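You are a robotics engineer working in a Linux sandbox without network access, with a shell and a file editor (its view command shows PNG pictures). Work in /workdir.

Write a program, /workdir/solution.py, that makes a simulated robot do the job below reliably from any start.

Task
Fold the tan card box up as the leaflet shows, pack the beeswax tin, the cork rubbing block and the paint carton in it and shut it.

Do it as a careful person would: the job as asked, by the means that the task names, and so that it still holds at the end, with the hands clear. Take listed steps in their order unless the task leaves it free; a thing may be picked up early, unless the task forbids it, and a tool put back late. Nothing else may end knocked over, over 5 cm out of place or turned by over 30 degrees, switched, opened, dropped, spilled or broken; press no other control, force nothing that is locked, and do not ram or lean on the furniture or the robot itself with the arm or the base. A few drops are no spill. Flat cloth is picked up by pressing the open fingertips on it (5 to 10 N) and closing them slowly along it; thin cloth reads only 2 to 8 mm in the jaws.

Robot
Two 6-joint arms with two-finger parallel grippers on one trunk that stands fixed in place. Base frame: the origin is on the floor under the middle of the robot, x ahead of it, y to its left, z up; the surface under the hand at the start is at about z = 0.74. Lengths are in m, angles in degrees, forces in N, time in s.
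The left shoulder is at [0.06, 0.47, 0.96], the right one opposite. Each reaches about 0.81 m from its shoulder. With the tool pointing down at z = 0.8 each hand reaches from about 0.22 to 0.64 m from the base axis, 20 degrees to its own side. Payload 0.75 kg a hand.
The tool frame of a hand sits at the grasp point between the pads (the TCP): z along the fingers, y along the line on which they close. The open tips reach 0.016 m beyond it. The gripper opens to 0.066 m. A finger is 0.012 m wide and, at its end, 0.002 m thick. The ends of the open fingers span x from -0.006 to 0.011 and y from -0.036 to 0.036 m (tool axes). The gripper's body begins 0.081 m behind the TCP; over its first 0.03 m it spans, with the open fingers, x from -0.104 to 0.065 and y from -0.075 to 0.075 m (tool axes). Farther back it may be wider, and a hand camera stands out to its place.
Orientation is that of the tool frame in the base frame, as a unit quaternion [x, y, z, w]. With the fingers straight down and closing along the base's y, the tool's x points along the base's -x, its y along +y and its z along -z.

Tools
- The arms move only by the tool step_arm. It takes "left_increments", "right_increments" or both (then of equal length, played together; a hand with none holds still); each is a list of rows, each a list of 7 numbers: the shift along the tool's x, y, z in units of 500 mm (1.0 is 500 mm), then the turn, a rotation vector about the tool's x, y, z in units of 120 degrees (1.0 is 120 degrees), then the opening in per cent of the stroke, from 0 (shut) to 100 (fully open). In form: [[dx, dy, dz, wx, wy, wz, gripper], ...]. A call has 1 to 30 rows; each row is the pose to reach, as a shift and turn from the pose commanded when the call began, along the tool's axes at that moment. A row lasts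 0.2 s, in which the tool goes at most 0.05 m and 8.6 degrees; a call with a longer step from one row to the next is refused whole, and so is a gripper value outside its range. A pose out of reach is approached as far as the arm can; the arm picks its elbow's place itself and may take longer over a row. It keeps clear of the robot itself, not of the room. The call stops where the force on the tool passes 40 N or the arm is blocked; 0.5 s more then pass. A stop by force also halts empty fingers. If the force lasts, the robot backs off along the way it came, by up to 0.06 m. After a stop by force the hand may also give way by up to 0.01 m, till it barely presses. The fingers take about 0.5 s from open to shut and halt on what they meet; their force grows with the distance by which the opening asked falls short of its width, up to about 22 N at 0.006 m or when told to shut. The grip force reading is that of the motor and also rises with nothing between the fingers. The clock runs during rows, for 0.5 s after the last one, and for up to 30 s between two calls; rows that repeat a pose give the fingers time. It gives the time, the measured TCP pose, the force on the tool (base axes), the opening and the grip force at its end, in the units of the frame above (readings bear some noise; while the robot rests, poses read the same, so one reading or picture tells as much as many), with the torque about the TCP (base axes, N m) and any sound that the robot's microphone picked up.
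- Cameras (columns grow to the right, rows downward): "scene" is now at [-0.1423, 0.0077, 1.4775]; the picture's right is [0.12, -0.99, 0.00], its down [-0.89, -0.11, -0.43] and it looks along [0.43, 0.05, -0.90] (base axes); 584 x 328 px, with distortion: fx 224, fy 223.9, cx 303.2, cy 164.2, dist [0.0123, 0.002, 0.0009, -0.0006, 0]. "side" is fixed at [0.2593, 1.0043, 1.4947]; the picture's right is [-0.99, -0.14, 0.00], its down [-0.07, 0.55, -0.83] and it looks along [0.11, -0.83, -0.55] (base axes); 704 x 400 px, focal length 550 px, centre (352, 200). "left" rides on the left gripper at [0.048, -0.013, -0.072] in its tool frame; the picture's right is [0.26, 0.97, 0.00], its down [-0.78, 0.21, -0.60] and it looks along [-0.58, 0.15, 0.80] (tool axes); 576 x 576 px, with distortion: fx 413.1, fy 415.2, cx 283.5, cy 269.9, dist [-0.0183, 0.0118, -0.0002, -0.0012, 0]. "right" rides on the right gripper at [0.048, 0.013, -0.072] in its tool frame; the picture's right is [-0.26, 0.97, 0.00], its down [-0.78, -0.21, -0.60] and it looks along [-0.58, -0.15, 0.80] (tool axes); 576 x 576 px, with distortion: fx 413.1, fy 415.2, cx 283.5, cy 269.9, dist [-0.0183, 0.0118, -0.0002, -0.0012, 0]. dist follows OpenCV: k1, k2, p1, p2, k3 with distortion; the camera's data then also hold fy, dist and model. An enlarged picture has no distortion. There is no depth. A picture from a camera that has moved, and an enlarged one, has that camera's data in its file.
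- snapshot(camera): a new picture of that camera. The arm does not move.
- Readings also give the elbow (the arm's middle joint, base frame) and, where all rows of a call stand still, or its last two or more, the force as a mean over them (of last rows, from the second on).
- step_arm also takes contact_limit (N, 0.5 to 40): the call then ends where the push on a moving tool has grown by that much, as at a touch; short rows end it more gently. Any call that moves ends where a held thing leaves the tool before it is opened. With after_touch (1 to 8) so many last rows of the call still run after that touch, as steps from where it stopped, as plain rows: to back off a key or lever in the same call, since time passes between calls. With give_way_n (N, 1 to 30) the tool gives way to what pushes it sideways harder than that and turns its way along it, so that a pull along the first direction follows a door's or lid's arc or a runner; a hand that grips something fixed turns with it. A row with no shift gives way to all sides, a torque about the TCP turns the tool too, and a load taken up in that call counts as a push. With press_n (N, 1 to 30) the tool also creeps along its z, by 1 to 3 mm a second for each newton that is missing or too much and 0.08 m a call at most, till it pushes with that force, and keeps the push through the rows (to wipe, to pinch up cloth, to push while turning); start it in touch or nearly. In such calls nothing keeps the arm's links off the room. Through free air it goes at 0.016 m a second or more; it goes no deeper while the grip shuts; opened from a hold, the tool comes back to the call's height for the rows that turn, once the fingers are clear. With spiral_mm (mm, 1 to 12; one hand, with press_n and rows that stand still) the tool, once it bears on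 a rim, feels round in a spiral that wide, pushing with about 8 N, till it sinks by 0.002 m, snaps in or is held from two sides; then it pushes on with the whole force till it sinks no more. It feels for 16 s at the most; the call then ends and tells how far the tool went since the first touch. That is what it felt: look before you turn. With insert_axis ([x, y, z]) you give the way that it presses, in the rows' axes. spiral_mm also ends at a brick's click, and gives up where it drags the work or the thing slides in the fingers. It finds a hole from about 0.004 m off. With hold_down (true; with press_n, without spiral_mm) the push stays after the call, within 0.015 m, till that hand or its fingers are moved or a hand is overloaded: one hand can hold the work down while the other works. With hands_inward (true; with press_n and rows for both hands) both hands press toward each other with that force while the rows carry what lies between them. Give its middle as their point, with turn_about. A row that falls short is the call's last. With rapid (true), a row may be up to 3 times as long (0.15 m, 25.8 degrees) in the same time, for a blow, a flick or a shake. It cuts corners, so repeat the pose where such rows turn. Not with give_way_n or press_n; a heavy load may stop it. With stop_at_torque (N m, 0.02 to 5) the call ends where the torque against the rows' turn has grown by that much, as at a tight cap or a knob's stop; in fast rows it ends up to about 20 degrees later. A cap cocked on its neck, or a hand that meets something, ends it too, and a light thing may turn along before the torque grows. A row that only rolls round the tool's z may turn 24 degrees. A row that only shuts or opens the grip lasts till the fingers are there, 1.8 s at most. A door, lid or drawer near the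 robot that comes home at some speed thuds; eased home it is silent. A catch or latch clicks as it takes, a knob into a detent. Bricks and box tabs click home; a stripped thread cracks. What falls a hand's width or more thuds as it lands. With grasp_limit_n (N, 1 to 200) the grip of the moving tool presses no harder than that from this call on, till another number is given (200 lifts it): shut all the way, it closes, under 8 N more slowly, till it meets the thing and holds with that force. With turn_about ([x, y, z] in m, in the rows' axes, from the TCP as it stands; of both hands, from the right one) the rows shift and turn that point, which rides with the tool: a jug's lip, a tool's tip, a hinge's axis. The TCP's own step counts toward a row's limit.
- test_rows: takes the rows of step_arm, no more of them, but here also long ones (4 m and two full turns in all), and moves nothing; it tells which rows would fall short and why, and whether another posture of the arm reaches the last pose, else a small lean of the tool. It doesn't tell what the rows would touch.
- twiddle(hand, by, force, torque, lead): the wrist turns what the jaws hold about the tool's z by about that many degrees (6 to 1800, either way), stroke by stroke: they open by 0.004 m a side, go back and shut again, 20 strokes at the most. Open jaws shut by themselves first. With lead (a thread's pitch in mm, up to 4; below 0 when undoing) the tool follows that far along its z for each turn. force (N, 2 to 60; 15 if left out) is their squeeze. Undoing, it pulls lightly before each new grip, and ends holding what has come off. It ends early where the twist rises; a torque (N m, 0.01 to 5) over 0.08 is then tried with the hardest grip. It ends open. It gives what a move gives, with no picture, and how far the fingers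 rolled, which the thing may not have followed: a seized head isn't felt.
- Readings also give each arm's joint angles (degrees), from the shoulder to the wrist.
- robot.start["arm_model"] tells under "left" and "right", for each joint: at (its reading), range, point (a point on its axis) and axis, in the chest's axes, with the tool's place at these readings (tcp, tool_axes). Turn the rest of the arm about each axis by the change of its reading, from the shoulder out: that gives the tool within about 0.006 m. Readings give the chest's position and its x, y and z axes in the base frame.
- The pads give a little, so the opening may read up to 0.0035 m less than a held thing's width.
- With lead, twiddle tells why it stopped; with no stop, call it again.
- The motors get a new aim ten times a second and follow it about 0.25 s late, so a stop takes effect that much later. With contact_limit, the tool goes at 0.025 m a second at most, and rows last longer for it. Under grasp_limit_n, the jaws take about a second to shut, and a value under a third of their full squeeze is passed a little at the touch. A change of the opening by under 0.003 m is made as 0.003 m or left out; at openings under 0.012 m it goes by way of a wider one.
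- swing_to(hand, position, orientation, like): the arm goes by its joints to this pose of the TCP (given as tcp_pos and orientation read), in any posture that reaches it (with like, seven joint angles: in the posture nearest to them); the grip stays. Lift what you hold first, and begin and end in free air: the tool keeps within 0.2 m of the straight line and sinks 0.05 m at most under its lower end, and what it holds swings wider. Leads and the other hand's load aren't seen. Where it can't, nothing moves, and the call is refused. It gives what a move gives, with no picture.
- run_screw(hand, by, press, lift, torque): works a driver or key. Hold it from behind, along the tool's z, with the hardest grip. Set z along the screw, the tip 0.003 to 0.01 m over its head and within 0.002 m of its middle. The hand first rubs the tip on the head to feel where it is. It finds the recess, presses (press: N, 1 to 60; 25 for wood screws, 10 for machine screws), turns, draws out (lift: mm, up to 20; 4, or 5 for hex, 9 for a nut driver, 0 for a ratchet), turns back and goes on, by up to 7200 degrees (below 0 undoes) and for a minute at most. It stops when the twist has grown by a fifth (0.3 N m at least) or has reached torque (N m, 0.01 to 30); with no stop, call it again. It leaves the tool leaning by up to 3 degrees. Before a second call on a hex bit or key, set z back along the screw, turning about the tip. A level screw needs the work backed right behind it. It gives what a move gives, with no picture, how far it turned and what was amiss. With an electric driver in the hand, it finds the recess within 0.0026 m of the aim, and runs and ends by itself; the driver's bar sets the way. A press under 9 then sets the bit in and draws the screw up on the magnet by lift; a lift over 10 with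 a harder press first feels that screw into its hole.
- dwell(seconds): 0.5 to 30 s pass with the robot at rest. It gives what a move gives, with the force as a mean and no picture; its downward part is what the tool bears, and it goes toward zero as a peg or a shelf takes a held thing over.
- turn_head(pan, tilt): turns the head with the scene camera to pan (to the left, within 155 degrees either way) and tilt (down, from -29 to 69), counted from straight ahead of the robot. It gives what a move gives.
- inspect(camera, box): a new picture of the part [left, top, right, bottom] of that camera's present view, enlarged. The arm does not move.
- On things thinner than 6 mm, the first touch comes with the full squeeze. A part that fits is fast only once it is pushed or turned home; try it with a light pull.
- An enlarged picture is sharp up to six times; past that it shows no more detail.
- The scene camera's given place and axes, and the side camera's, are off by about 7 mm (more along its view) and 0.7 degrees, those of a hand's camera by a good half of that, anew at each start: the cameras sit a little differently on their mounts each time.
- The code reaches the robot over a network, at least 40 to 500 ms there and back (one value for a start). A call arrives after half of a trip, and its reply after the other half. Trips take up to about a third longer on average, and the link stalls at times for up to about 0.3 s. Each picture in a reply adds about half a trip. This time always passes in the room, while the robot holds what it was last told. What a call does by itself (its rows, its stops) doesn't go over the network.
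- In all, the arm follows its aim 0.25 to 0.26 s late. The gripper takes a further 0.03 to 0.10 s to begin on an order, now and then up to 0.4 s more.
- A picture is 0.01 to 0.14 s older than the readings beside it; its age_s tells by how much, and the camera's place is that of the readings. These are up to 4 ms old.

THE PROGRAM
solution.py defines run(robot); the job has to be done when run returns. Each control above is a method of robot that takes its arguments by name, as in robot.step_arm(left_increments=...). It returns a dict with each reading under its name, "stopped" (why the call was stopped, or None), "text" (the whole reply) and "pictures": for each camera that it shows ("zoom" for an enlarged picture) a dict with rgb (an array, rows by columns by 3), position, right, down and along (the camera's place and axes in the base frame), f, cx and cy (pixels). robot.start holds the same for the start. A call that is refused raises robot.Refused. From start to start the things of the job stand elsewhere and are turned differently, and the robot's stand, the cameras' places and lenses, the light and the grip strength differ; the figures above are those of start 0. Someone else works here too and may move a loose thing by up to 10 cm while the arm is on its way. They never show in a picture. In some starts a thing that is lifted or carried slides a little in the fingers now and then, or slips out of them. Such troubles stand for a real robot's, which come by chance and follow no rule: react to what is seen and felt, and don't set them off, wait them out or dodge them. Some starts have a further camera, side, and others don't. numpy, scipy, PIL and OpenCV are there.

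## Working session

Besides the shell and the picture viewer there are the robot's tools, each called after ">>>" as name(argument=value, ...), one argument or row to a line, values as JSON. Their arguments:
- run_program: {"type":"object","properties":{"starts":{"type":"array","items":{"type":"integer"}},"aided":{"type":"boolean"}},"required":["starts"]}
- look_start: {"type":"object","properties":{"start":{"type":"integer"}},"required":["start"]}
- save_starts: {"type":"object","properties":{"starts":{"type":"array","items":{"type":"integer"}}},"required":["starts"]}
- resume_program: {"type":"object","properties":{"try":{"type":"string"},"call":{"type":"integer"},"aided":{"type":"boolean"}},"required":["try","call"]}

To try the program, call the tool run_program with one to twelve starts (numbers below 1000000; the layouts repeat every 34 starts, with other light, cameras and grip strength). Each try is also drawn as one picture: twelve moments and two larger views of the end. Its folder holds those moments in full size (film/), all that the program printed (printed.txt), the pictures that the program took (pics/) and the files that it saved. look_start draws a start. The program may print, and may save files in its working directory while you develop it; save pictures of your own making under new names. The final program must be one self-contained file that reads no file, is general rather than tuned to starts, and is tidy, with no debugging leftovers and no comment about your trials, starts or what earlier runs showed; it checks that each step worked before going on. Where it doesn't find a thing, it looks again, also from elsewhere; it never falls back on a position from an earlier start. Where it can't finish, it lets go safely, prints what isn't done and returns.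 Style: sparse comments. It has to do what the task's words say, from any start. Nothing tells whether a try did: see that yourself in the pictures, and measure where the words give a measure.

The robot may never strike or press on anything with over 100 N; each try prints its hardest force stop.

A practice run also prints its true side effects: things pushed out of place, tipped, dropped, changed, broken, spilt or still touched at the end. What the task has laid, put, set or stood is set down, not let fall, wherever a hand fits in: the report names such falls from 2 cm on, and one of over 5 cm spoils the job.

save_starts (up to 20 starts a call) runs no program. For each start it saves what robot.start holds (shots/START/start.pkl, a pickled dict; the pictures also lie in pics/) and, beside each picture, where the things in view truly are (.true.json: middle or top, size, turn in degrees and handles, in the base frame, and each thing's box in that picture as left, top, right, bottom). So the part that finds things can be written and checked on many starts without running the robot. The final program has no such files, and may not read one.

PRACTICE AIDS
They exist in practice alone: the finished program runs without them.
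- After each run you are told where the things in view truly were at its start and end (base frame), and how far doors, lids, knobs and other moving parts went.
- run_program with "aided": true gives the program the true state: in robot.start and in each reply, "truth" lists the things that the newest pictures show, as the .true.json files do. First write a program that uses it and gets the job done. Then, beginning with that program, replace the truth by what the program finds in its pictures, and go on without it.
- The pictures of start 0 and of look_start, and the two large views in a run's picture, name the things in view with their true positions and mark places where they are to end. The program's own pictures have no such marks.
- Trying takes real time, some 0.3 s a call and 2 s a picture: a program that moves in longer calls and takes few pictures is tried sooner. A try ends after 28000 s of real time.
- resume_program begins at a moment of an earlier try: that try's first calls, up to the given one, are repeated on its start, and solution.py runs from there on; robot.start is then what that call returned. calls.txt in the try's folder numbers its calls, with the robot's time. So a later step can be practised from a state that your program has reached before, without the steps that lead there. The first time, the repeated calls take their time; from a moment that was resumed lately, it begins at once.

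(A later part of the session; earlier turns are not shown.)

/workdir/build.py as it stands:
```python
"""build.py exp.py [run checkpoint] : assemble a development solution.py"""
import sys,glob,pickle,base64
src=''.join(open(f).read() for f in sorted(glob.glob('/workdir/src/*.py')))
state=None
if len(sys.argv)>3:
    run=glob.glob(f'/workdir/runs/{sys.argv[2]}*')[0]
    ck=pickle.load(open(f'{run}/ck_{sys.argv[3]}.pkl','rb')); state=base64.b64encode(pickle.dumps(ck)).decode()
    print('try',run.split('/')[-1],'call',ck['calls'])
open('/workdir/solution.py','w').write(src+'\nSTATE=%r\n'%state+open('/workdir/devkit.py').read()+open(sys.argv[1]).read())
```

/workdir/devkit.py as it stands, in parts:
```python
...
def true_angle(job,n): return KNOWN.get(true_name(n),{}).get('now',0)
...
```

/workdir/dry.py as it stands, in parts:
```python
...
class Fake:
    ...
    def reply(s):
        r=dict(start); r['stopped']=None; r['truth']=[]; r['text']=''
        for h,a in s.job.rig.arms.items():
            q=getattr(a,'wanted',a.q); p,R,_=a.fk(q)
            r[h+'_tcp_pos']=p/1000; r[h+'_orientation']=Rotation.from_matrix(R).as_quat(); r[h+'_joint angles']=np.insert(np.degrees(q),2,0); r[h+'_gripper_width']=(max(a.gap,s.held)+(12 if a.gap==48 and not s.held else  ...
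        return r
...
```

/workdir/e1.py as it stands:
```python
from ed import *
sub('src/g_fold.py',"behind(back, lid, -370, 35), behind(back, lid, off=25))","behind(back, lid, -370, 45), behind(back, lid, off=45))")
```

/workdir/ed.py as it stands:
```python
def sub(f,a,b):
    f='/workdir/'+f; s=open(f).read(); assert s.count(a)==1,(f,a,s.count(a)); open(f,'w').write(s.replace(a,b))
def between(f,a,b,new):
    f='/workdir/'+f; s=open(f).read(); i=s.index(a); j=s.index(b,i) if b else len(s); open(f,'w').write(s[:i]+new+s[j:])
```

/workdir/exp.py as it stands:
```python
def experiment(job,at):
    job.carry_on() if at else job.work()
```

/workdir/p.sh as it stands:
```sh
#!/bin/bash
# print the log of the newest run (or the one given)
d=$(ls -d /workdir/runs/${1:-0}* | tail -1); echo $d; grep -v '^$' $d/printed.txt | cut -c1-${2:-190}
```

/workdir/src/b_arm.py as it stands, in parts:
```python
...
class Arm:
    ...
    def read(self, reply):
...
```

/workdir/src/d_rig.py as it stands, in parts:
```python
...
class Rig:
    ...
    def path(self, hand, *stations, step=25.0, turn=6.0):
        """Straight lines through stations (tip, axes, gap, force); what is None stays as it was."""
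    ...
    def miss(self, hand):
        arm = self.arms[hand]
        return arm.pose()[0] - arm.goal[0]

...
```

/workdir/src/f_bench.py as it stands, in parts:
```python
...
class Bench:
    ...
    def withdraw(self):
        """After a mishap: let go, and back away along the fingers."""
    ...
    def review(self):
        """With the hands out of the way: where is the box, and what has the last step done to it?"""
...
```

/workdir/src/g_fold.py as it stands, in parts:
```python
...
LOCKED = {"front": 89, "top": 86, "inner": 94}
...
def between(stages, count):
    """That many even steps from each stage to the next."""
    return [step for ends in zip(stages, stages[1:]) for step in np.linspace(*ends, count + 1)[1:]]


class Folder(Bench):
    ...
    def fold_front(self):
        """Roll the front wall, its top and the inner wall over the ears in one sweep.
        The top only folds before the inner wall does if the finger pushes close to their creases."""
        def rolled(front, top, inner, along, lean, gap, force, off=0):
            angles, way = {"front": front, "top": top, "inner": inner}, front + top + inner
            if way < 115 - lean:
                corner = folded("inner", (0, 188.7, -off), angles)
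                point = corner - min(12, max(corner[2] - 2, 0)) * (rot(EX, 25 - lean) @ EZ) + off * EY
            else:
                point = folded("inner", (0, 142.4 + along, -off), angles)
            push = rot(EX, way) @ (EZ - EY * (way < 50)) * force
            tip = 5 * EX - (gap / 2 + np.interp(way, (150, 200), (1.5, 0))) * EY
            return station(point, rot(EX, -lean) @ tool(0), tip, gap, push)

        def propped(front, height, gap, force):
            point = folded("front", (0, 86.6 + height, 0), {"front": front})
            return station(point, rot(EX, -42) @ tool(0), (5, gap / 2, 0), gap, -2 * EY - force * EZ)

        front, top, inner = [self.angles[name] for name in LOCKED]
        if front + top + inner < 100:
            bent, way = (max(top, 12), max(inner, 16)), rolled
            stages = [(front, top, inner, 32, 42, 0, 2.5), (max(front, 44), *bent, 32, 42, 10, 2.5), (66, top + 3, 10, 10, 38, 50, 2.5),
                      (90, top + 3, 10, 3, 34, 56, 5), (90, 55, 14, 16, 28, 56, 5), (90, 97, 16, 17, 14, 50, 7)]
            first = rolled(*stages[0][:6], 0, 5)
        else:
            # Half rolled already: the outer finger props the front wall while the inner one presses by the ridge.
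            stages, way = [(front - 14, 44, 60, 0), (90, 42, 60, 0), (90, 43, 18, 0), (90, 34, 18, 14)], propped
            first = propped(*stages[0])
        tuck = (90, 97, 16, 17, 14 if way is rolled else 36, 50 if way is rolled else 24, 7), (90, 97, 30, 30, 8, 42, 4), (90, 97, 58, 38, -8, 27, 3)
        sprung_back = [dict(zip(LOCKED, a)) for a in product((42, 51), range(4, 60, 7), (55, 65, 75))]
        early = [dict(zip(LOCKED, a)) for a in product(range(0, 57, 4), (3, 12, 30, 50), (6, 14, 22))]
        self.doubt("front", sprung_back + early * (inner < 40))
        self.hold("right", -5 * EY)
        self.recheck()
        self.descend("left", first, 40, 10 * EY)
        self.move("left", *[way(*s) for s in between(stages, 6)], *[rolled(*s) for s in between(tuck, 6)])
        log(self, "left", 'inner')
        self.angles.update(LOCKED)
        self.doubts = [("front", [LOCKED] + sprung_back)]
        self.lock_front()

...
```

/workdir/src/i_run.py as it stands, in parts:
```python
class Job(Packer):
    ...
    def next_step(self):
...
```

View /workdir/m.png

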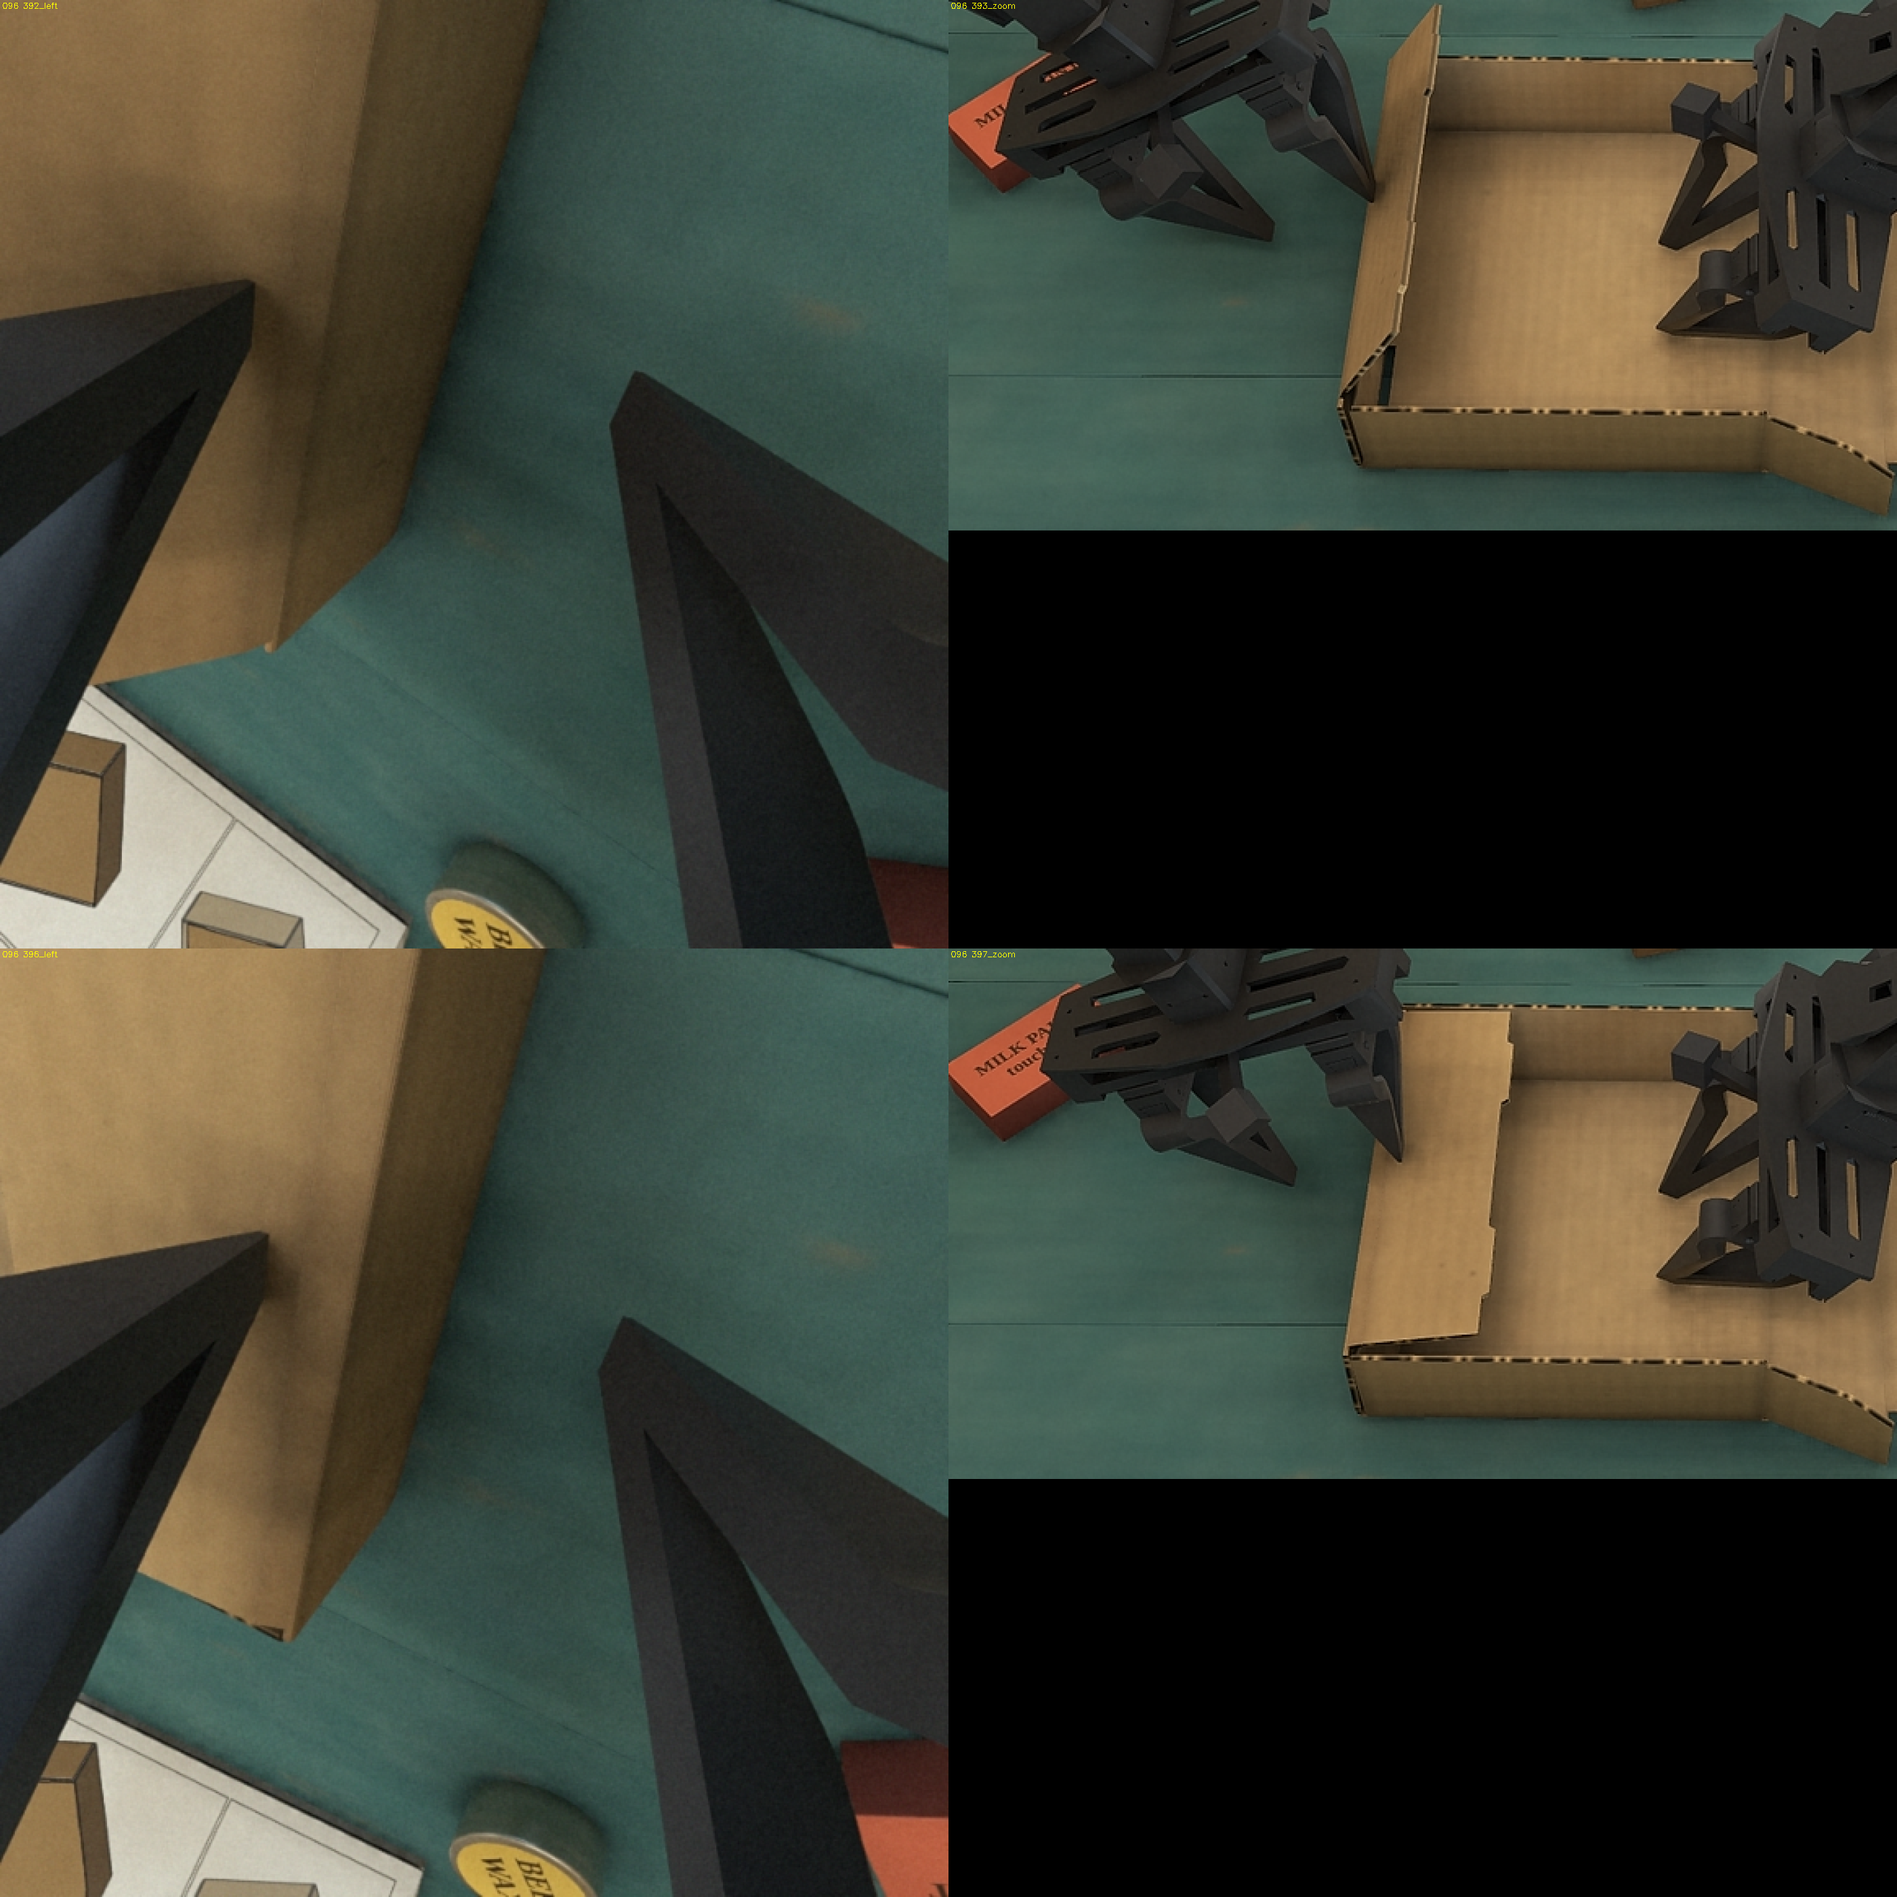

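```bash
cd /workdir && cat > /tmp/e.py <<'EOF'
import sys; sys.path.insert(0,'/workdir')
from ed import *
f='src/g_fold.py'
sub(f,'''            stages = [(front, top, inner, 32, 42, 0, 2.5), (max(front, 44), *bent, 32, 42, 10, 2.5), (66, top + 3, 10, 10, 38, 50, 2.5),
                      (90, top + 3, 10, 3, 34, 56, 5), (90, 55, 14, 16, 28, 56, 5), (90, 97, 16, 17, 14, 50, 7)]
''','''            stages = [(front, top, inner, 32, 42, 0, 2.5), (max(front, 44), *bent, 32, 42, 10, 2.5),
                      (66, 12, 16, 24, 38, 50, 2.5), (86, 14, 16, 20, 34, 56, 3), (88, 50, 16, 22, 28, 56, 4),
                      (88, 74, 16, 30, 18, 47, 4)]
''')
sub(f,'''tuck = (90, 97, 16, 17, 14 if way is rolled else 36, 50 if way is rolled else 24, 7), (90, 97, 30, 30, 8, 42, 4), (90, 97, 58, 38, -8, 27, 3)''',
'''tuck = stages[-1] if way is rolled else (90, 97, 16, 17, 36, 24, 7), (90, 92, 24, 36, 8, 46, 4), (90, 97, 58, 38, -8, 27, 3)''')
EOF
python3 /tmp/e.py; cat > x1.py <<'EOF'
def angles(job):
    return ' '.join('%s %.0f'%(k,true_angle(job,n)) for k,n in (('FW','front'),('WT','top'),('IW','inner'),('LS','far side'),('RS','near side'),('LE','far front ear'),('RE','near front ear')))
def experiment(job,at):
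    move=job.move
    def m(hand,*st,**k):
        if len(st)<20: return move(hand,*st,**k)
        move(hand,*st[:12],**k)
        for i in range(12,len(st),3):
            move(hand,*st[i:i+3],**k); a=job.rig.arms[hand]
            print(i+3,'m',job.rig.miss(hand)@job.box.R,'F',(np.array(job.rig.reply['left_contact_force'])@job.box.R).round(),angles(job))
    job.move=m
    print(job.offset,angles(job)); job.fold_front(); job.review()
EOF
python3 build.py x1.py 092_start1033 331
```

```text
try 092_start1033 call 331
```

>>> resume_program(
  try="092_start1033",
  call=331,
  aided=true,
)

```text
start 1033: the program ran to its end; ended at 632 s after 33 calls; force stops 0; side effects: none; picture: runs/097_start1033/film.png
truly, at the start (base frame, m): tan card box middle [0.312, 0.097, 0.741], turned -172.0 degrees; beeswax tin middle [0.608, 0.234, 0.75], turned 35.0 degrees; tan card box inside top [0.312, 0.095, 0.743], turned -172.0 degrees; cork rubbing block middle [0.536, 0.008, 0.75], turned -74.0 degrees; paint carton middle [0.453, 0.323, 0.75], turned -46.0 degrees; tan card box back wall middle [0.327, -0.013, 0.741], turned to -0.0 degrees (shut 90.0, open 0.0); tan card box left back ear middle [0.442, 0.003, 0.741], turned to 0.0 degrees (shut 90.0, open 0.0); tan card box lid middle [0.341, -0.118, 0.741], turned to 0.0 degrees (shut 90.0, open 0.0); tan card box left lid wing middle [0.447, -0.107, 0.741], turned to 0.0 degrees (shut 90.0, open 0.0); tan card box left side middle [0.427, 0.113, 0.741], turned to 0.0 degrees (shut 90.0, open 0.0); tan card box right back ear middle [0.212, -0.029, 0.741], turned to 0.0 degrees (shut 90.0, open 0.0); tan card box right lid wing middle [0.237, -0.136, 0.741], turned to 0.0 degrees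 (shut 90.0, open 0.0); tan card box right side middle [0.197, 0.081, 0.741], turned to 0.0 degrees (shut 90.0, open 0.0); tan card box lid flap middle [0.355, -0.219, 0.741], turned to 0.0 degrees (shut 90.0, open 0.0); tan card box front wall middle [0.296, 0.207, 0.741], turned to -0.0 degrees (shut 90.0, open 0.0); tapered walnut key middle [0.532, 0.461, 0.757], turned -90.0 degrees
truly, at the end (base frame, m): tan card box middle [0.392, 0.067, 0.741], turned 179.0 degrees; beeswax tin middle [0.608, 0.234, 0.75], turned 35.0 degrees; tan card box inside top [0.392, 0.065, 0.743], turned 179.0 degrees; cork rubbing block middle [0.592, 0.016, 0.75], turned -75.0 degrees; paint carton middle [0.487, 0.324, 0.75], turned -45.0 degrees; tan card box lid flap middle [0.386, -0.252, 0.742], turned to 0.2 degrees (shut 90.0, open 0.0); tapered walnut key middle [0.532, 0.461, 0.757], turned -90.0 degrees; tapered walnut key middle [0.532, 0.503, 0.757], turned -90.0 degrees; tan card box wall top middle [0.394, 0.151, 0.791], turned to 79.1 degrees (shut 90.0, open 0.0); tan card box right front ear middle [0.331, 0.152, 0.766], turned to 89.6 degrees (shut 90.0, open 0.0); tapered walnut key middle [0.532, 0.545, 0.757], turned -90.0 degrees; tan card box front wall middle [0.394, 0.154, 0.766], turned to 89.5 degrees (shut 90.0, open 0.0); tan card box inner wall middle [0.393, 0.147, 0.768], turned to 99.9 degrees (shut 90.0, open 0.0); pin rest middle [0.532, 0.545, 0.747], turned -90.0 degrees; tan card box right lid wing middle [0.282, -0.151, 0.742], turned to 0.3 degrees (shut 90.0, open 0.0); walnut treadle bar middle [0.532, 0.587, 0.756], turned -90.0 degrees
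truly, parts that move: tan card box back wall turns from 90 (shut) to 0 (open) degrees: -0 at the start, -0 to 0.5 on the way, 0 at the end; tan card box left back ear turns from 90 (shut) to 0 (open) degrees: 0 at the start, -8 to 0 on the way, -8 at the end; tan card box lid turns from 90 (shut) to 0 (open) degrees: 0 at the start, -0.3 to 0 on the way, -0 at the end; tan card box left lid wing turns from 90 (shut) to 0 (open) degrees: 0 at the start, 0 to 0.2 on the way, 0.2 at the end; tan card box left side turns from 90 (shut) to 0 (open) degrees: 0 at the start, 0 to 90.5 on the way, 88.8 at the end; tan card box right back ear turns from 90 (shut) to 0 (open) degrees: 0 at the start, -22.5 to 0 on the way, -22.5 at the end; tan card box right lid wing turns from 90 (shut) to 0 (open) degrees: 0 at the start, 0 to 0.3 on the way, 0.3 at the end; tan card box right side turns from 90 (shut) to 0 (open) degrees: 0 at the start, 0 to 90.1 on the way, 89.9 at the end
{'left': array([-5.6, -2.9, -0. ]), 'right': array([0., 0., 0.])} FW -0 WT 7 IW 6 LS 86 RS 90 LE 87 RE 85
15 m [ 1.9 -0.  -0.2] F [-8.  6.  4.] FW 64 WT 32 IW 16 LS 86 RS 88 LE 87 RE 87
18 m [ 1.6 -0.8  2. ] F [-6.  7.  6.] FW 75 WT 31 IW 16 LS 86 RS 88 LE 88 RE 88
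21 m [ 1.7 -0.8  2.2] F [-6.  5.  6.] FW 84 WT 31 IW 15 LS 86 RS 88 LE 89 RE 89
24 m [ 0.9 -1.   1.5] F [-8.  6.  7.] FW 91 WT 38 IW 17 LS 86 RS 88 LE 92 RE 90
27 m [0.9 3.  0. ] F [-9.  9.  7.] FW 91 WT 53 IW 19 LS 86 RS 88 LE 93 RE 91
30 m [ 1.4  3.3 -1.5] F [-7. 10.  7.] FW 91 WT 74 IW 18 LS 87 RS 88 LE 96 RE 91
33 m [ 1.5  3.3 -0.5] F [-6.  8.  7.] FW 91 WT 89 IW 18 LS 89 RS 89 LE 94 RE 91
36 m [1.3 2.  0.5] F [-7.  8.  7.] FW 91 WT 98 IW 22 LS 90 RS 90 LE 93 RE 90
39 m [0.9 0.5 1.4] F [-6.  6.  6.] FW 90 WT 98 IW 40 LS 90 RS 90 LE 92 RE 90
42 m [ 0.9 -1.7  2. ] F [-7.  5.  8.] FW 90 WT 98 IW 58 LS 90 RS 90 LE 91 RE 90

  inner m 1,-2,2 w28 F -7,5,8 box=392,66,-1 LS=90 RS=90 LFE=91 RFE=90 LBE=-8 RBE=-22 FW=90 WT=98 IW=58 (slipped off) (slipped off) 
  shut g33 m 1,-2,3 w9 F 2,-2,1 box=392,67,-1 LS=88 LFE=90 WT=70 IW=110 [heard click, click] 
  open m 1,-1,4 w29 F -4,6,0 LS=89 WT=79 IW=100 (swing left [-1.6 -0.4 -0.1]) (swing right [-1.2 -0.7  2.7]) 
  = (384,65,-1.0) front 89(90) top 86(79) inner 94(100)  
DONE
clock 632 real 71 cpu 1
```

```bash
cd /workdir && for r in 092_start1022 092_start1028 092_start1048 090_start1021; do grep -B1 'folding the front wall' runs/$r/printed.txt | head -1 | grep -o '#[0-9]*' | tail -1; done; python3 build.py x1.py 076_start13 287
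```

```text
#263
#295
#315
#253
try 076_start13 call 287
```

>>> resume_program(
  try="076_start13",
  call=287,
  aided=true,
)

```text
start 13: the program ran to its end; ended at 640 s after 36 calls; force stops 0; side effects: none; picture: runs/098_start13/film.png
truly, at the start (base frame, m): tan card box middle [0.312, 0.097, 0.741], turned -172.0 degrees; beeswax tin middle [0.608, 0.234, 0.75], turned 35.0 degrees; tan card box inside top [0.312, 0.095, 0.743], turned -172.0 degrees; cork rubbing block middle [0.536, 0.008, 0.75], turned -74.0 degrees; paint carton middle [0.453, 0.323, 0.75], turned -46.0 degrees; tan card box back wall middle [0.327, -0.013, 0.741], turned to -0.0 degrees (shut 90.0, open 0.0); tan card box left back ear middle [0.442, 0.003, 0.741], turned to 0.0 degrees (shut 90.0, open 0.0); tapered walnut key middle [0.532, 0.461, 0.757], turned -90.0 degrees; tan card box lid middle [0.341, -0.118, 0.741], turned to 0.0 degrees (shut 90.0, open 0.0); tan card box left lid wing middle [0.447, -0.107, 0.741], turned to 0.0 degrees (shut 90.0, open 0.0); tan card box left front ear middle [0.411, 0.224, 0.741], turned to -0.0 degrees (shut 90.0, open 0.0); tan card box right back ear middle [0.212, -0.029, 0.741], turned to 0.0 degrees (shut 90.0, open 0.0); tapered walnut key middle [0.532, 0.503, 0.757], turned -90.0 degrees; tan card box left side middle [0.427, 0.113, 0.741], turned to 0.0 degrees (shut 90.0, open 0.0); tan card box right lid wing middle [0.237, -0.136, 0.741], turned to 0.0 degrees (shut 90.0, open 0.0); tan card box right side middle [0.197, 0.081, 0.741], turned to 0.0 degrees (shut 90.0, open 0.0)
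truly, at the end (base frame, m): tan card box middle [0.385, 0.05, 0.741], turned -180.0 degrees; beeswax tin middle [0.608, 0.234, 0.75], turned 35.0 degrees; tan card box inside top [0.385, 0.048, 0.743], turned -180.0 degrees; cork rubbing block middle [0.593, 0.016, 0.75], turned -76.0 degrees; paint carton middle [0.487, 0.323, 0.75], turned -44.0 degrees; tan card box lid flap middle [0.387, -0.269, 0.742], turned to 0.5 degrees (shut 90.0, open 0.0); tapered walnut key middle [0.532, 0.461, 0.757], turned -90.0 degrees; tapered walnut key middle [0.532, 0.503, 0.757], turned -90.0 degrees; tapered walnut key middle [0.532, 0.545, 0.757], turned -90.0 degrees; tan card box wall top middle [0.385, 0.133, 0.791], turned to 78.5 degrees (shut 90.0, open 0.0); tan card box right lid wing middle [0.28, -0.171, 0.742], turned to 0.3 degrees (shut 90.0, open 0.0); pin rest middle [0.532, 0.545, 0.747], turned -90.0 degrees; tan card box lid middle [0.386, -0.168, 0.742], turned to -0.0 degrees (shut 90.0, open 0.0); tan card box right front ear middle [0.322, 0.133, 0.767], turned to 89.6 degrees (shut 90.0, open 0.0); tan card box front wall middle [0.385, 0.136, 0.766], turned to 89.5 degrees (shut 90.0, open 0.0); tan card box inner wall middle [0.385, 0.129, 0.768], turned to 100.5 degrees (shut 90.0, open 0.0)
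truly, parts that move: tan card box back wall turns from 90 (shut) to 0 (open) degrees: -0 at the start, -0.3 to 0.3 on the way, 0 at the end; tan card box left back ear turns from 90 (shut) to 0 (open) degrees: 0 at the start, -32.9 to 0.2 on the way, -15.5 at the end; tan card box lid turns from 90 (shut) to 0 (open) degrees: 0 at the start, -0.4 to 0.2 on the way, -0 at the end; tan card box left lid wing turns from 90 (shut) to 0 (open) degrees: 0 at the start, 0 to 0.3 on the way, 0.3 at the end; tan card box left front ear turns from 90 (shut) to 0 (open) degrees: -0 at the start, -33 to 144.9 on the way, 89.6 at the end; tan card box right back ear turns from 90 (shut) to 0 (open) degrees: 0 at the start, -32.3 to 0.1 on the way, -14.9 at the end; tan card box left side turns from 90 (shut) to 0 (open) degrees: 0 at the start, 0 to 147.9 on the way, 88.8 at the end; tan card box right lid wing turns from 90 (shut) to 0 (open) degrees: 0 at the start, 0 to 0.3 on the way, 0.3 at the end
(swing left [-0.7 -1.2 -0.9]) (swing right [-2.3  0.4 -3. ]) {'left': array([-4. , -3. , -0.1]), 'right': array([0., 0., 0.])} FW 0 WT 2 IW 17 LS 88 RS 88 LE 85 RE 84
15 m [-0.2 -1.9  0.6] F [-7.  7.  5.] FW 72 WT 10 IW 28 LS 87 RS 86 LE 88 RE 87
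18 m [ 0.7 -2.2  2.4] F [-6.  7.  5.] FW 82 WT 10 IW 28 LS 87 RS 86 LE 89 RE 89
21 m [ 0.9 -1.3  1.9] F [-6.  7.  6.] FW 90 WT 9 IW 27 LS 87 RS 86 LE 90 RE 90
24 m [ 0.8 -0.3  2.3] F [-7.  9.  9.] FW 90 WT 20 IW 38 LS 87 RS 86 LE 90 RE 90
27 m [ 0.9  2.7 -0.3] F [-7. 11.  7.] FW 91 WT 38 IW 39 LS 87 RS 86 LE 91 RE 91
30 m [ 1.3  2.  -0. ] F [-7. 10.  5.] FW 91 WT 55 IW 38 LS 87 RS 86 LE 92 RE 93
33 m [0.6 2.1 0.7] F [-6.  7.  7.] FW 91 WT 70 IW 38 LS 87 RS 87 LE 93 RE 94
36 m [ 0.2  2.1 -0.3] F [-7.  7.  6.] FW 91 WT 85 IW 38 LS 89 RS 89 LE 94 RE 94
39 m [-0.5  0.4  0.9] F [-6.  7.  6.] FW 88 WT 96 IW 42 LS 90 RS 90 LE 90 RE 90
42 m [-0.8 -0.8  1.5] F [-5.  4.  6.] FW 89 WT 97 IW 60 LS 90 RS 90 LE 90 RE 90

  inner m -1,-1,2 w27 F -5,4,6 box=385,48,1 LS=90 RS=90 LFE=90 RFE=90 LBE=-16 RBE=-15 FW=89 WT=97 IW=60 (slipped off) 
  shut g33 m 3,-2,7 w9 F -1,2,7 box=385,49,0 LS=89 RS=88 FW=90 WT=68 IW=112 
  open m 2,-4,6 w29 F -6,9,0 box=385,50,0 RS=89 WT=78 IW=100 (swing left [-0.3 -1.   2.5]) (swing right [-1.6 -0.9  1.5]) 
  = (379,48,0.3) front 89(90) top 86(78) inner 94(100)  
DONE
clock 640 real 91 cpu 2
```

```bash
cd /workdir && cat > /tmp/e.py <<'EOF'
import sys; sys.path.insert(0,'/workdir')
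from ed import *
f='src/g_fold.py'
s=open(f).read()
a=s.index("        front, top, inner = [self.angles[name] for name in LOCKED]")
b=s.index("        sprung_back = [dict")
s=s[:a]+'''        front, top, inner = [self.angles[name] for name in LOCKED]
        tuck = [(90, 92, 24, 36, 8, 46, 4), (90, 97, 58, 38, -8, 27, 3)]
        if front + top + inner < 100:
            stages = [(front, top, inner, 32, 42, 0, 2.5),
                      (max(front, 44), max(top, 12), max(inner, 16), 32, 42, 10, 2.5), (66, 12, 16, 24, 38, 50, 2.5),
                      (86, 14, 16, 20, 34, 56, 3), (88, 50, 16, 22, 28, 56, 4), (88, 74, 16, 30, 18, 47, 4)]
            first, path = rolled(*stages[0][:6], 0, 5), [rolled(*s) for s in between(stages + tuck, 6)]
        else:
            # Half rolled already: the outer finger props the front wall while the inner one presses by the ridge.
            stages = [(front - 14, 44, 60, 0), (89, 42, 60, 0), (89, 43, 18, 0), (89, 34, 18, 12)]
            first, path = propped(*stages[0]), [propped(*s) for s in between(stages, 6)]
            path += [rolled(*s) for s in between([(90, 97, 16, 17, 36, 29, 6), *tuck], 6)]
'''+s[b:]
open(f,'w').write(s)
sub(f,'''        self.move("left", *[way(*s) for s in between(stages, 6)], *[rolled(*s) for s in between(tuck, 6)])
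''','''        self.move("left", *path)
''')
sub(f,'''        The top only folds before the inner wall does if the finger pushes close to their creases."""''','''        The finger stays near the creases till the top has folded, and only then moves out for leverage."""''')
EOF
python3 /tmp/e.py; cat > x1.py <<'EOF'
def angles(job):
    return ' '.join('%s %.0f'%(k,true_angle(job,n)) for k,n in (('FW','front'),('WT','top'),('IW','inner'),('LS','far side'),('RS','near side'),('LE','far front ear'),('RE','near front ear')))
def experiment(job,at):
    lock=job.lock_front
    job.lock_front=lambda:job.withdraw()
    job.fold_front(); job.review(); job.lock_front=lock
    move=job.move
    def m(hand,*st,**k):
        if len(st)<20: return move(hand,*st,**k)
        for i in range(0,len(st),3):
            move(hand,*st[i:i+3],**k); a=job.rig.arms[hand]
            print(i+3,'m',job.rig.miss(hand)@job.box.R,'F',(np.array(job.rig.reply['left_contact_force'])@job.box.R).round(),angles(job))
    job.move=m
    for _ in range(3):
        name,_,act=job.next_step(); print('\n>>',name,angles(job)); job.done.append(name); act(); job.review()
        if 'seat' in name: break
EOF
python3 build.py x1.py 092_start1028 295
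```

```text
try 092_start1028 call 295
```

>>> resume_program(
  try="092_start1028",
  call=295,
  aided=true,
)

```text
start 1028: the program ran to its end; ended at 829 s after 104 calls; force stops 0; side effects: none; picture: runs/099_start1028/film.png
truly, at the start (base frame, m): tan card box middle [0.347, -0.032, 0.741], turned 170.0 degrees; beeswax tin middle [0.538, -0.017, 0.75], turned -103.0 degrees; tan card box inside top [0.347, -0.033, 0.743], turned 170.0 degrees; cork rubbing block middle [0.562, 0.132, 0.75], turned 54.0 degrees; paint carton middle [0.442, 0.273, 0.75], turned 119.0 degrees; tan card box back wall middle [0.328, -0.141, 0.741], turned to -0.0 degrees (shut 90.0, open 0.0); tan card box left back ear middle [0.443, -0.161, 0.741], turned to 0.0 degrees (shut 90.0, open 0.0); tan card box right back ear middle [0.214, -0.121, 0.741], turned to 0.0 degrees (shut 90.0, open 0.0); tan card box lid middle [0.31, -0.246, 0.741], turned to -0.0 degrees (shut 90.0, open 0.0); tan card box inner wall middle [0.376, 0.132, 0.741], turned to -0.0 degrees (shut 90.0, open 0.0); tan card box wall top middle [0.371, 0.105, 0.741], turned to -0.0 degrees (shut 90.0, open 0.0); tan card box right front ear middle [0.252, 0.099, 0.741], turned to -0.0 degrees (shut 90.0, open 0.0); tan card box front wall middle [0.366, 0.078, 0.741], turned to -0.0 degrees (shut 90.0, open 0.0); tan card box left side middle [0.462, -0.052, 0.741], turned to 0.0 degrees (shut 90.0, open 0.0); tan card box right side middle [0.233, -0.012, 0.741], turned to 0.0 degrees (shut 90.0, open 0.0); tan card box left lid wing middle [0.414, -0.267, 0.741], turned to 0.0 degrees (shut 90.0, open 0.0)
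truly, at the end (base frame, m): tan card box middle [0.375, 0.069, 0.741], turned 179.0 degrees; beeswax tin middle [0.578, -0.022, 0.75], turned -105.0 degrees; tan card box inside top [0.375, 0.067, 0.743], turned 179.0 degrees; cork rubbing block middle [0.591, 0.108, 0.75], turned 55.0 degrees; paint carton middle [0.471, 0.32, 0.75], turned 125.0 degrees; tan card box lid flap middle [0.371, -0.25, 0.742], turned to 0.2 degrees (shut 90.0, open 0.0); tan card box inner wall middle [0.377, 0.235, 0.748], turned to 6.6 degrees (shut 90.0, open 0.0); tan card box wall top middle [0.377, 0.208, 0.742], turned to 6.8 degrees (shut 90.0, open 0.0); tapered walnut key middle [0.532, 0.461, 0.757], turned -90.0 degrees; tan card box right front ear middle [0.313, 0.156, 0.767], turned to 84.0 degrees (shut 90.0, open 0.0); tapered walnut key middle [0.532, 0.503, 0.757], turned -90.0 degrees; tan card box front wall middle [0.376, 0.18, 0.742], turned to 0.1 degrees (shut 90.0, open 0.0); tapered walnut key middle [0.532, 0.545, 0.757], turned -90.0 degrees; tan card box left front ear middle [0.439, 0.152, 0.767], turned to 88.2 degrees (shut 90.0, open 0.0); pin rest middle [0.532, 0.545, 0.747], turned -90.0 degrees; tan card box right lid wing middle [0.267, -0.15, 0.742], turned to 0.3 degrees (shut 90.0, open 0.0)
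truly, parts that move: tan card box back wall turns from 90 (shut) to 0 (open) degrees: -0 at the start, -0.3 to 0.3 on the way, 0 at the end; tan card box left back ear turns from 90 (shut) to 0 (open) degrees: 0 at the start, -33.5 to 0.2 on the way, -15.5 at the end; tan card box right back ear turns from 90 (shut) to 0 (open) degrees: 0 at the start, -38.3 to 0 on the way, -18.2 at the end; tan card box lid turns from 90 (shut) to 0 (open) degrees: -0 at the start, -0.4 to 0.2 on the way, -0 at the end; tan card box inner wall turns from 90 (shut) to 0 (open) degrees: -0 at the start, -0 to 18.6 on the way, 6.6 at the end; tan card box wall top turns from 90 (shut) to 0 (open) degrees: -0 at the start, -0 to 19.2 on the way, 6.8 at the end; tan card box right front ear turns from 90 (shut) to 0 (open) degrees: -0 at the start, -38.4 to 142.1 on the way, 84 at the end; tan card box front wall turns from 90 (shut) to 0 (open) degrees: -0 at the start, -0.2 to 0.2 on the way, 0.1 at the end
-5.1] F [-7.  7.  1.] FW 0 WT 7 IW 7 LS 88 RS 89 LE 88 RE 84
27 m [-2.9  4.6 -4.6] F [-8.  8.  2.] FW 0 WT 7 IW 7 LS 88 RS 89 LE 88 RE 84
30 m [-2.2  4.7 -4. ] F [-8.  8.  2.] FW 0 WT 7 IW 7 LS 88 RS 89 LE 88 RE 84

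  inner m -2,5,-4 w26 F -8,8,2 box=375,67,0 
  shut g26 m -1,0,0 w0 F 6,-7,-5  
  open m 1,3,1 w20 F 8,-6,0  
  = (377,67,-0.6) front 42(0) top 53(7) inner 55(7)  
>> folding the front wall FW 0 WT 7 IW 7 LS 88 RS 89 LE 88 RE 84
[reloc err [ 2.   0.2 -0.6] 0.68] 3 m [-1.2 -0.9  2.6] F [-1.  1. -6.] FW 0 WT 7 IW 7 LS 88 RS 89 LE 88 RE 84
6 m [-2.  -2.2 -0.8] F [-7.  4.  4.] FW 0 WT 7 IW 7 LS 88 RS 89 LE 88 RE 84
9 m [-2.  -1.3 -0.6] F [ 1. -2.  3.] FW 0 WT 7 IW 7 LS 88 RS 89 LE 88 RE 84
12 m [-3.  -1.6 -0.7] F [ 0. -1.  3.] FW 0 WT 7 IW 7 LS 88 RS 89 LE 88 RE 84
15 m [-3.7  1.  -3.6] F [-7.  4.  4.] FW 0 WT 7 IW 7 LS 88 RS 89 LE 88 RE 84
18 m [-2.8  3.6 -8.2] F [-2.  1.  3.] FW 0 WT 7 IW 7 LS 88 RS 89 LE 88 RE 84
21 m [-3.7  4.8 -6.2] F [-7.  6.  2.] FW 0 WT 7 IW 7 LS 88 RS 89 LE 88 RE 84
24 m [-3.5  4.6 -5.2] F [-8.  7.  1.] FW 0 WT 7 IW 7 LS 88 RS 89 LE 88 RE 84
27 m [-2.6  5.5 -4.9] F [-8.  7.  1.] FW 0 WT 7 IW 7 LS 88 RS 89 LE 88 RE 84
30 m [-1.4  5.2 -3.8] F [-9.  8.  2.] FW 0 WT 7 IW 7 LS 88 RS 89 LE 88 RE 84

  inner m -1,5,-4 w26 F -9,8,2 box=375,68,-1 
  shut g26 m 0,1,0 w0 F 7,-7,-2 box=375,69,-1 
  open m -1,0,1 w20 F 9,-8,-4  
  = (377,69,-0.7) front 42(0) top 53(7) inner 55(7) box=375,68,-1 
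>> folding the front wall FW 0 WT 7 IW 7 LS 88 RS 89 LE 88 RE 84
[reloc err [ 2.  -0.   0.3] 0.68] 3 m [-1.7 -2.3  2.7] F [-1.  1. -6.] FW 0 WT 7 IW 7 LS 88 RS 89 LE 88 RE 84
6 m [-2.  -1.9 -1.2] F [-6.  5.  4.] FW 0 WT 7 IW 7 LS 88 RS 89 LE 88 RE 84
9 m [-2.5 -1.9 -0.1] F [ 2. -1.  3.] FW 0 WT 7 IW 7 LS 88 RS 89 LE 88 RE 84
12 m [-3.5 -1.6 -0.6] F [-1. -1.  2.] FW 0 WT 7 IW 7 LS 88 RS 89 LE 88 RE 84
15 m [-1.5  0.5 -3.4] F [-2.  1.  4.] FW 0 WT 7 IW 7 LS 88 RS 89 LE 88 RE 84
18 m [-2.7  2.  -6.8] F [1. 0. 3.] FW 0 WT 7 IW 7 LS 88 RS 89 LE 88 RE 84
21 m [-3.9  4.4 -6.5] F [-8.  4.  3.] FW 0 WT 7 IW 7 LS 88 RS 89 LE 88 RE 84
24 m [-3.7  4.9 -5.2] F [-7.  7.  2.] FW 0 WT 7 IW 7 LS 88 RS 89 LE 88 RE 84
27 m [-3.1  5.3 -4.2] F [-8.  8.  2.] FW 0 WT 7 IW 7 LS 88 RS 89 LE 88 RE 84
30 m [-2.3  4.6 -3.6] F [-8.  8.  3.] FW 0 WT 7 IW 7 LS 88 RS 89 LE 88 RE 84

  inner m -2,5,-4 w26 F -8,8,3 box=375,69,-1 
  shut g26 m -1,1,0 w0 F 0,-1,-4  
  open m -1,1,1 w20 F 10,-7,0  
  = (377,69,-0.7) front 42(0) top 53(7) inner 55(7)  
DONE
clock 828 real 347 cpu 5
```

```bash
cd /workdir && ./p.sh 099 200 | head -8; grep -B6 -A6 'folding the front wall' runs/092_start1028/printed.txt | cut -c1-220 | head -30; sed -n 290,303p runs/099*/calls.txt | cut -c1-200
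```

```text
/workdir/runs/099_start1028
  inner m -2,5,-4 w27 F -8,9,2 box=379,66,0 LS=88 RS=89 LFE=88 RFE=84 LBE=-16 RBE=-18 WT=7 IW=7 
  = (376,66,-0.4) front 42(0) top 53(7) inner 55(7) box=375,66,0 
>> folding the front wall FW 0 WT 7 IW 7 LS 88 RS 89 LE 88 RE 84
[reloc err [ 1.6  0.5 -0.4] 0.68] 3 m [-1.  -3.   3.5] F [-1.  1. -6.] FW 0 WT 7 IW 7 LS 88 RS 89 LE 88 RE 84
6 m [-3.2 -2.4 -1.2] F [-6.  5.  3.] FW 0 WT 7 IW 7 LS 88 RS 89 LE 88 RE 84
9 m [-2.2 -1.4 -0.2] F [ 2. -3.  3.] FW 0 WT 7 IW 7 LS 88 RS 89 LE 88 RE 84
12 m [-2.4 -1.6 -0.5] F [ 2. -2.  3.] FW 0 WT 7 IW 7 LS 88 RS 89 LE 88 RE 84
  = (376,58,0.9) inner 6(0) box=374,58,1 #266 
>> lifting the inner wall sight 20 [-11.6  -0.6   6.8] land w65.9 g0 in 126.6,5.2 out 192.3,0.0 Fz17; shut w61.2 g7 in 131.1,2.3 out 192.3,0.0 Fz21; 
  up from 61 ff10 m 1,-2,0 w56 F -7,16,24 box=375,52,1 WT=19 IW=18 
  = (377,49,0.7) inner 14(5) box=375,48,1 WT=6 IW=5 #280 
>> moving the box to fold it 
  = (382,67,-0.4) box=380,66,0 #295 
>> folding the front wall 
  inner m -1,0,1 w26 F -7,5,5 box=380,67,0 LS=90 RS=90 LFE=90 RFE=90 FW=89 WT=98 IW=57 (slipped off) 
  shut g33 m 4,-1,10 w9 F -1,5,6 box=380,68,-1 LS=88 FW=90 WT=68 IW=112 [heard click, click] 
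  open m 2,-4,5 w30 F -7,8,0 LS=89 WT=79 IW=100 (swing left [-2.7 -1.5  2.7]) (swing right [ 1.9 -0.2  3.3]) 
  = (382,69,-0.9) front 89(90) top 86(79) inner 94(100)  #321 
>> seating the front wall 
  pressed m 0,1,-1 w50 F 8,-5,26 WT=82 IW=97 
290 624.7 s inspect
291 627.0 s step_arm
292 628.3 s step_arm
293 629.6 s step_arm
294 634.6 s step_arm
295 635.0 s inspect
296 639.6 s step_arm
297 641.8 s step_arm
298 643.3 s step_arm
299 644.4 s step_arm
300 644.9 s inspect
301 647.6 s step_arm
302 649.6 s step_arm
303 650.9 s step_arm
```

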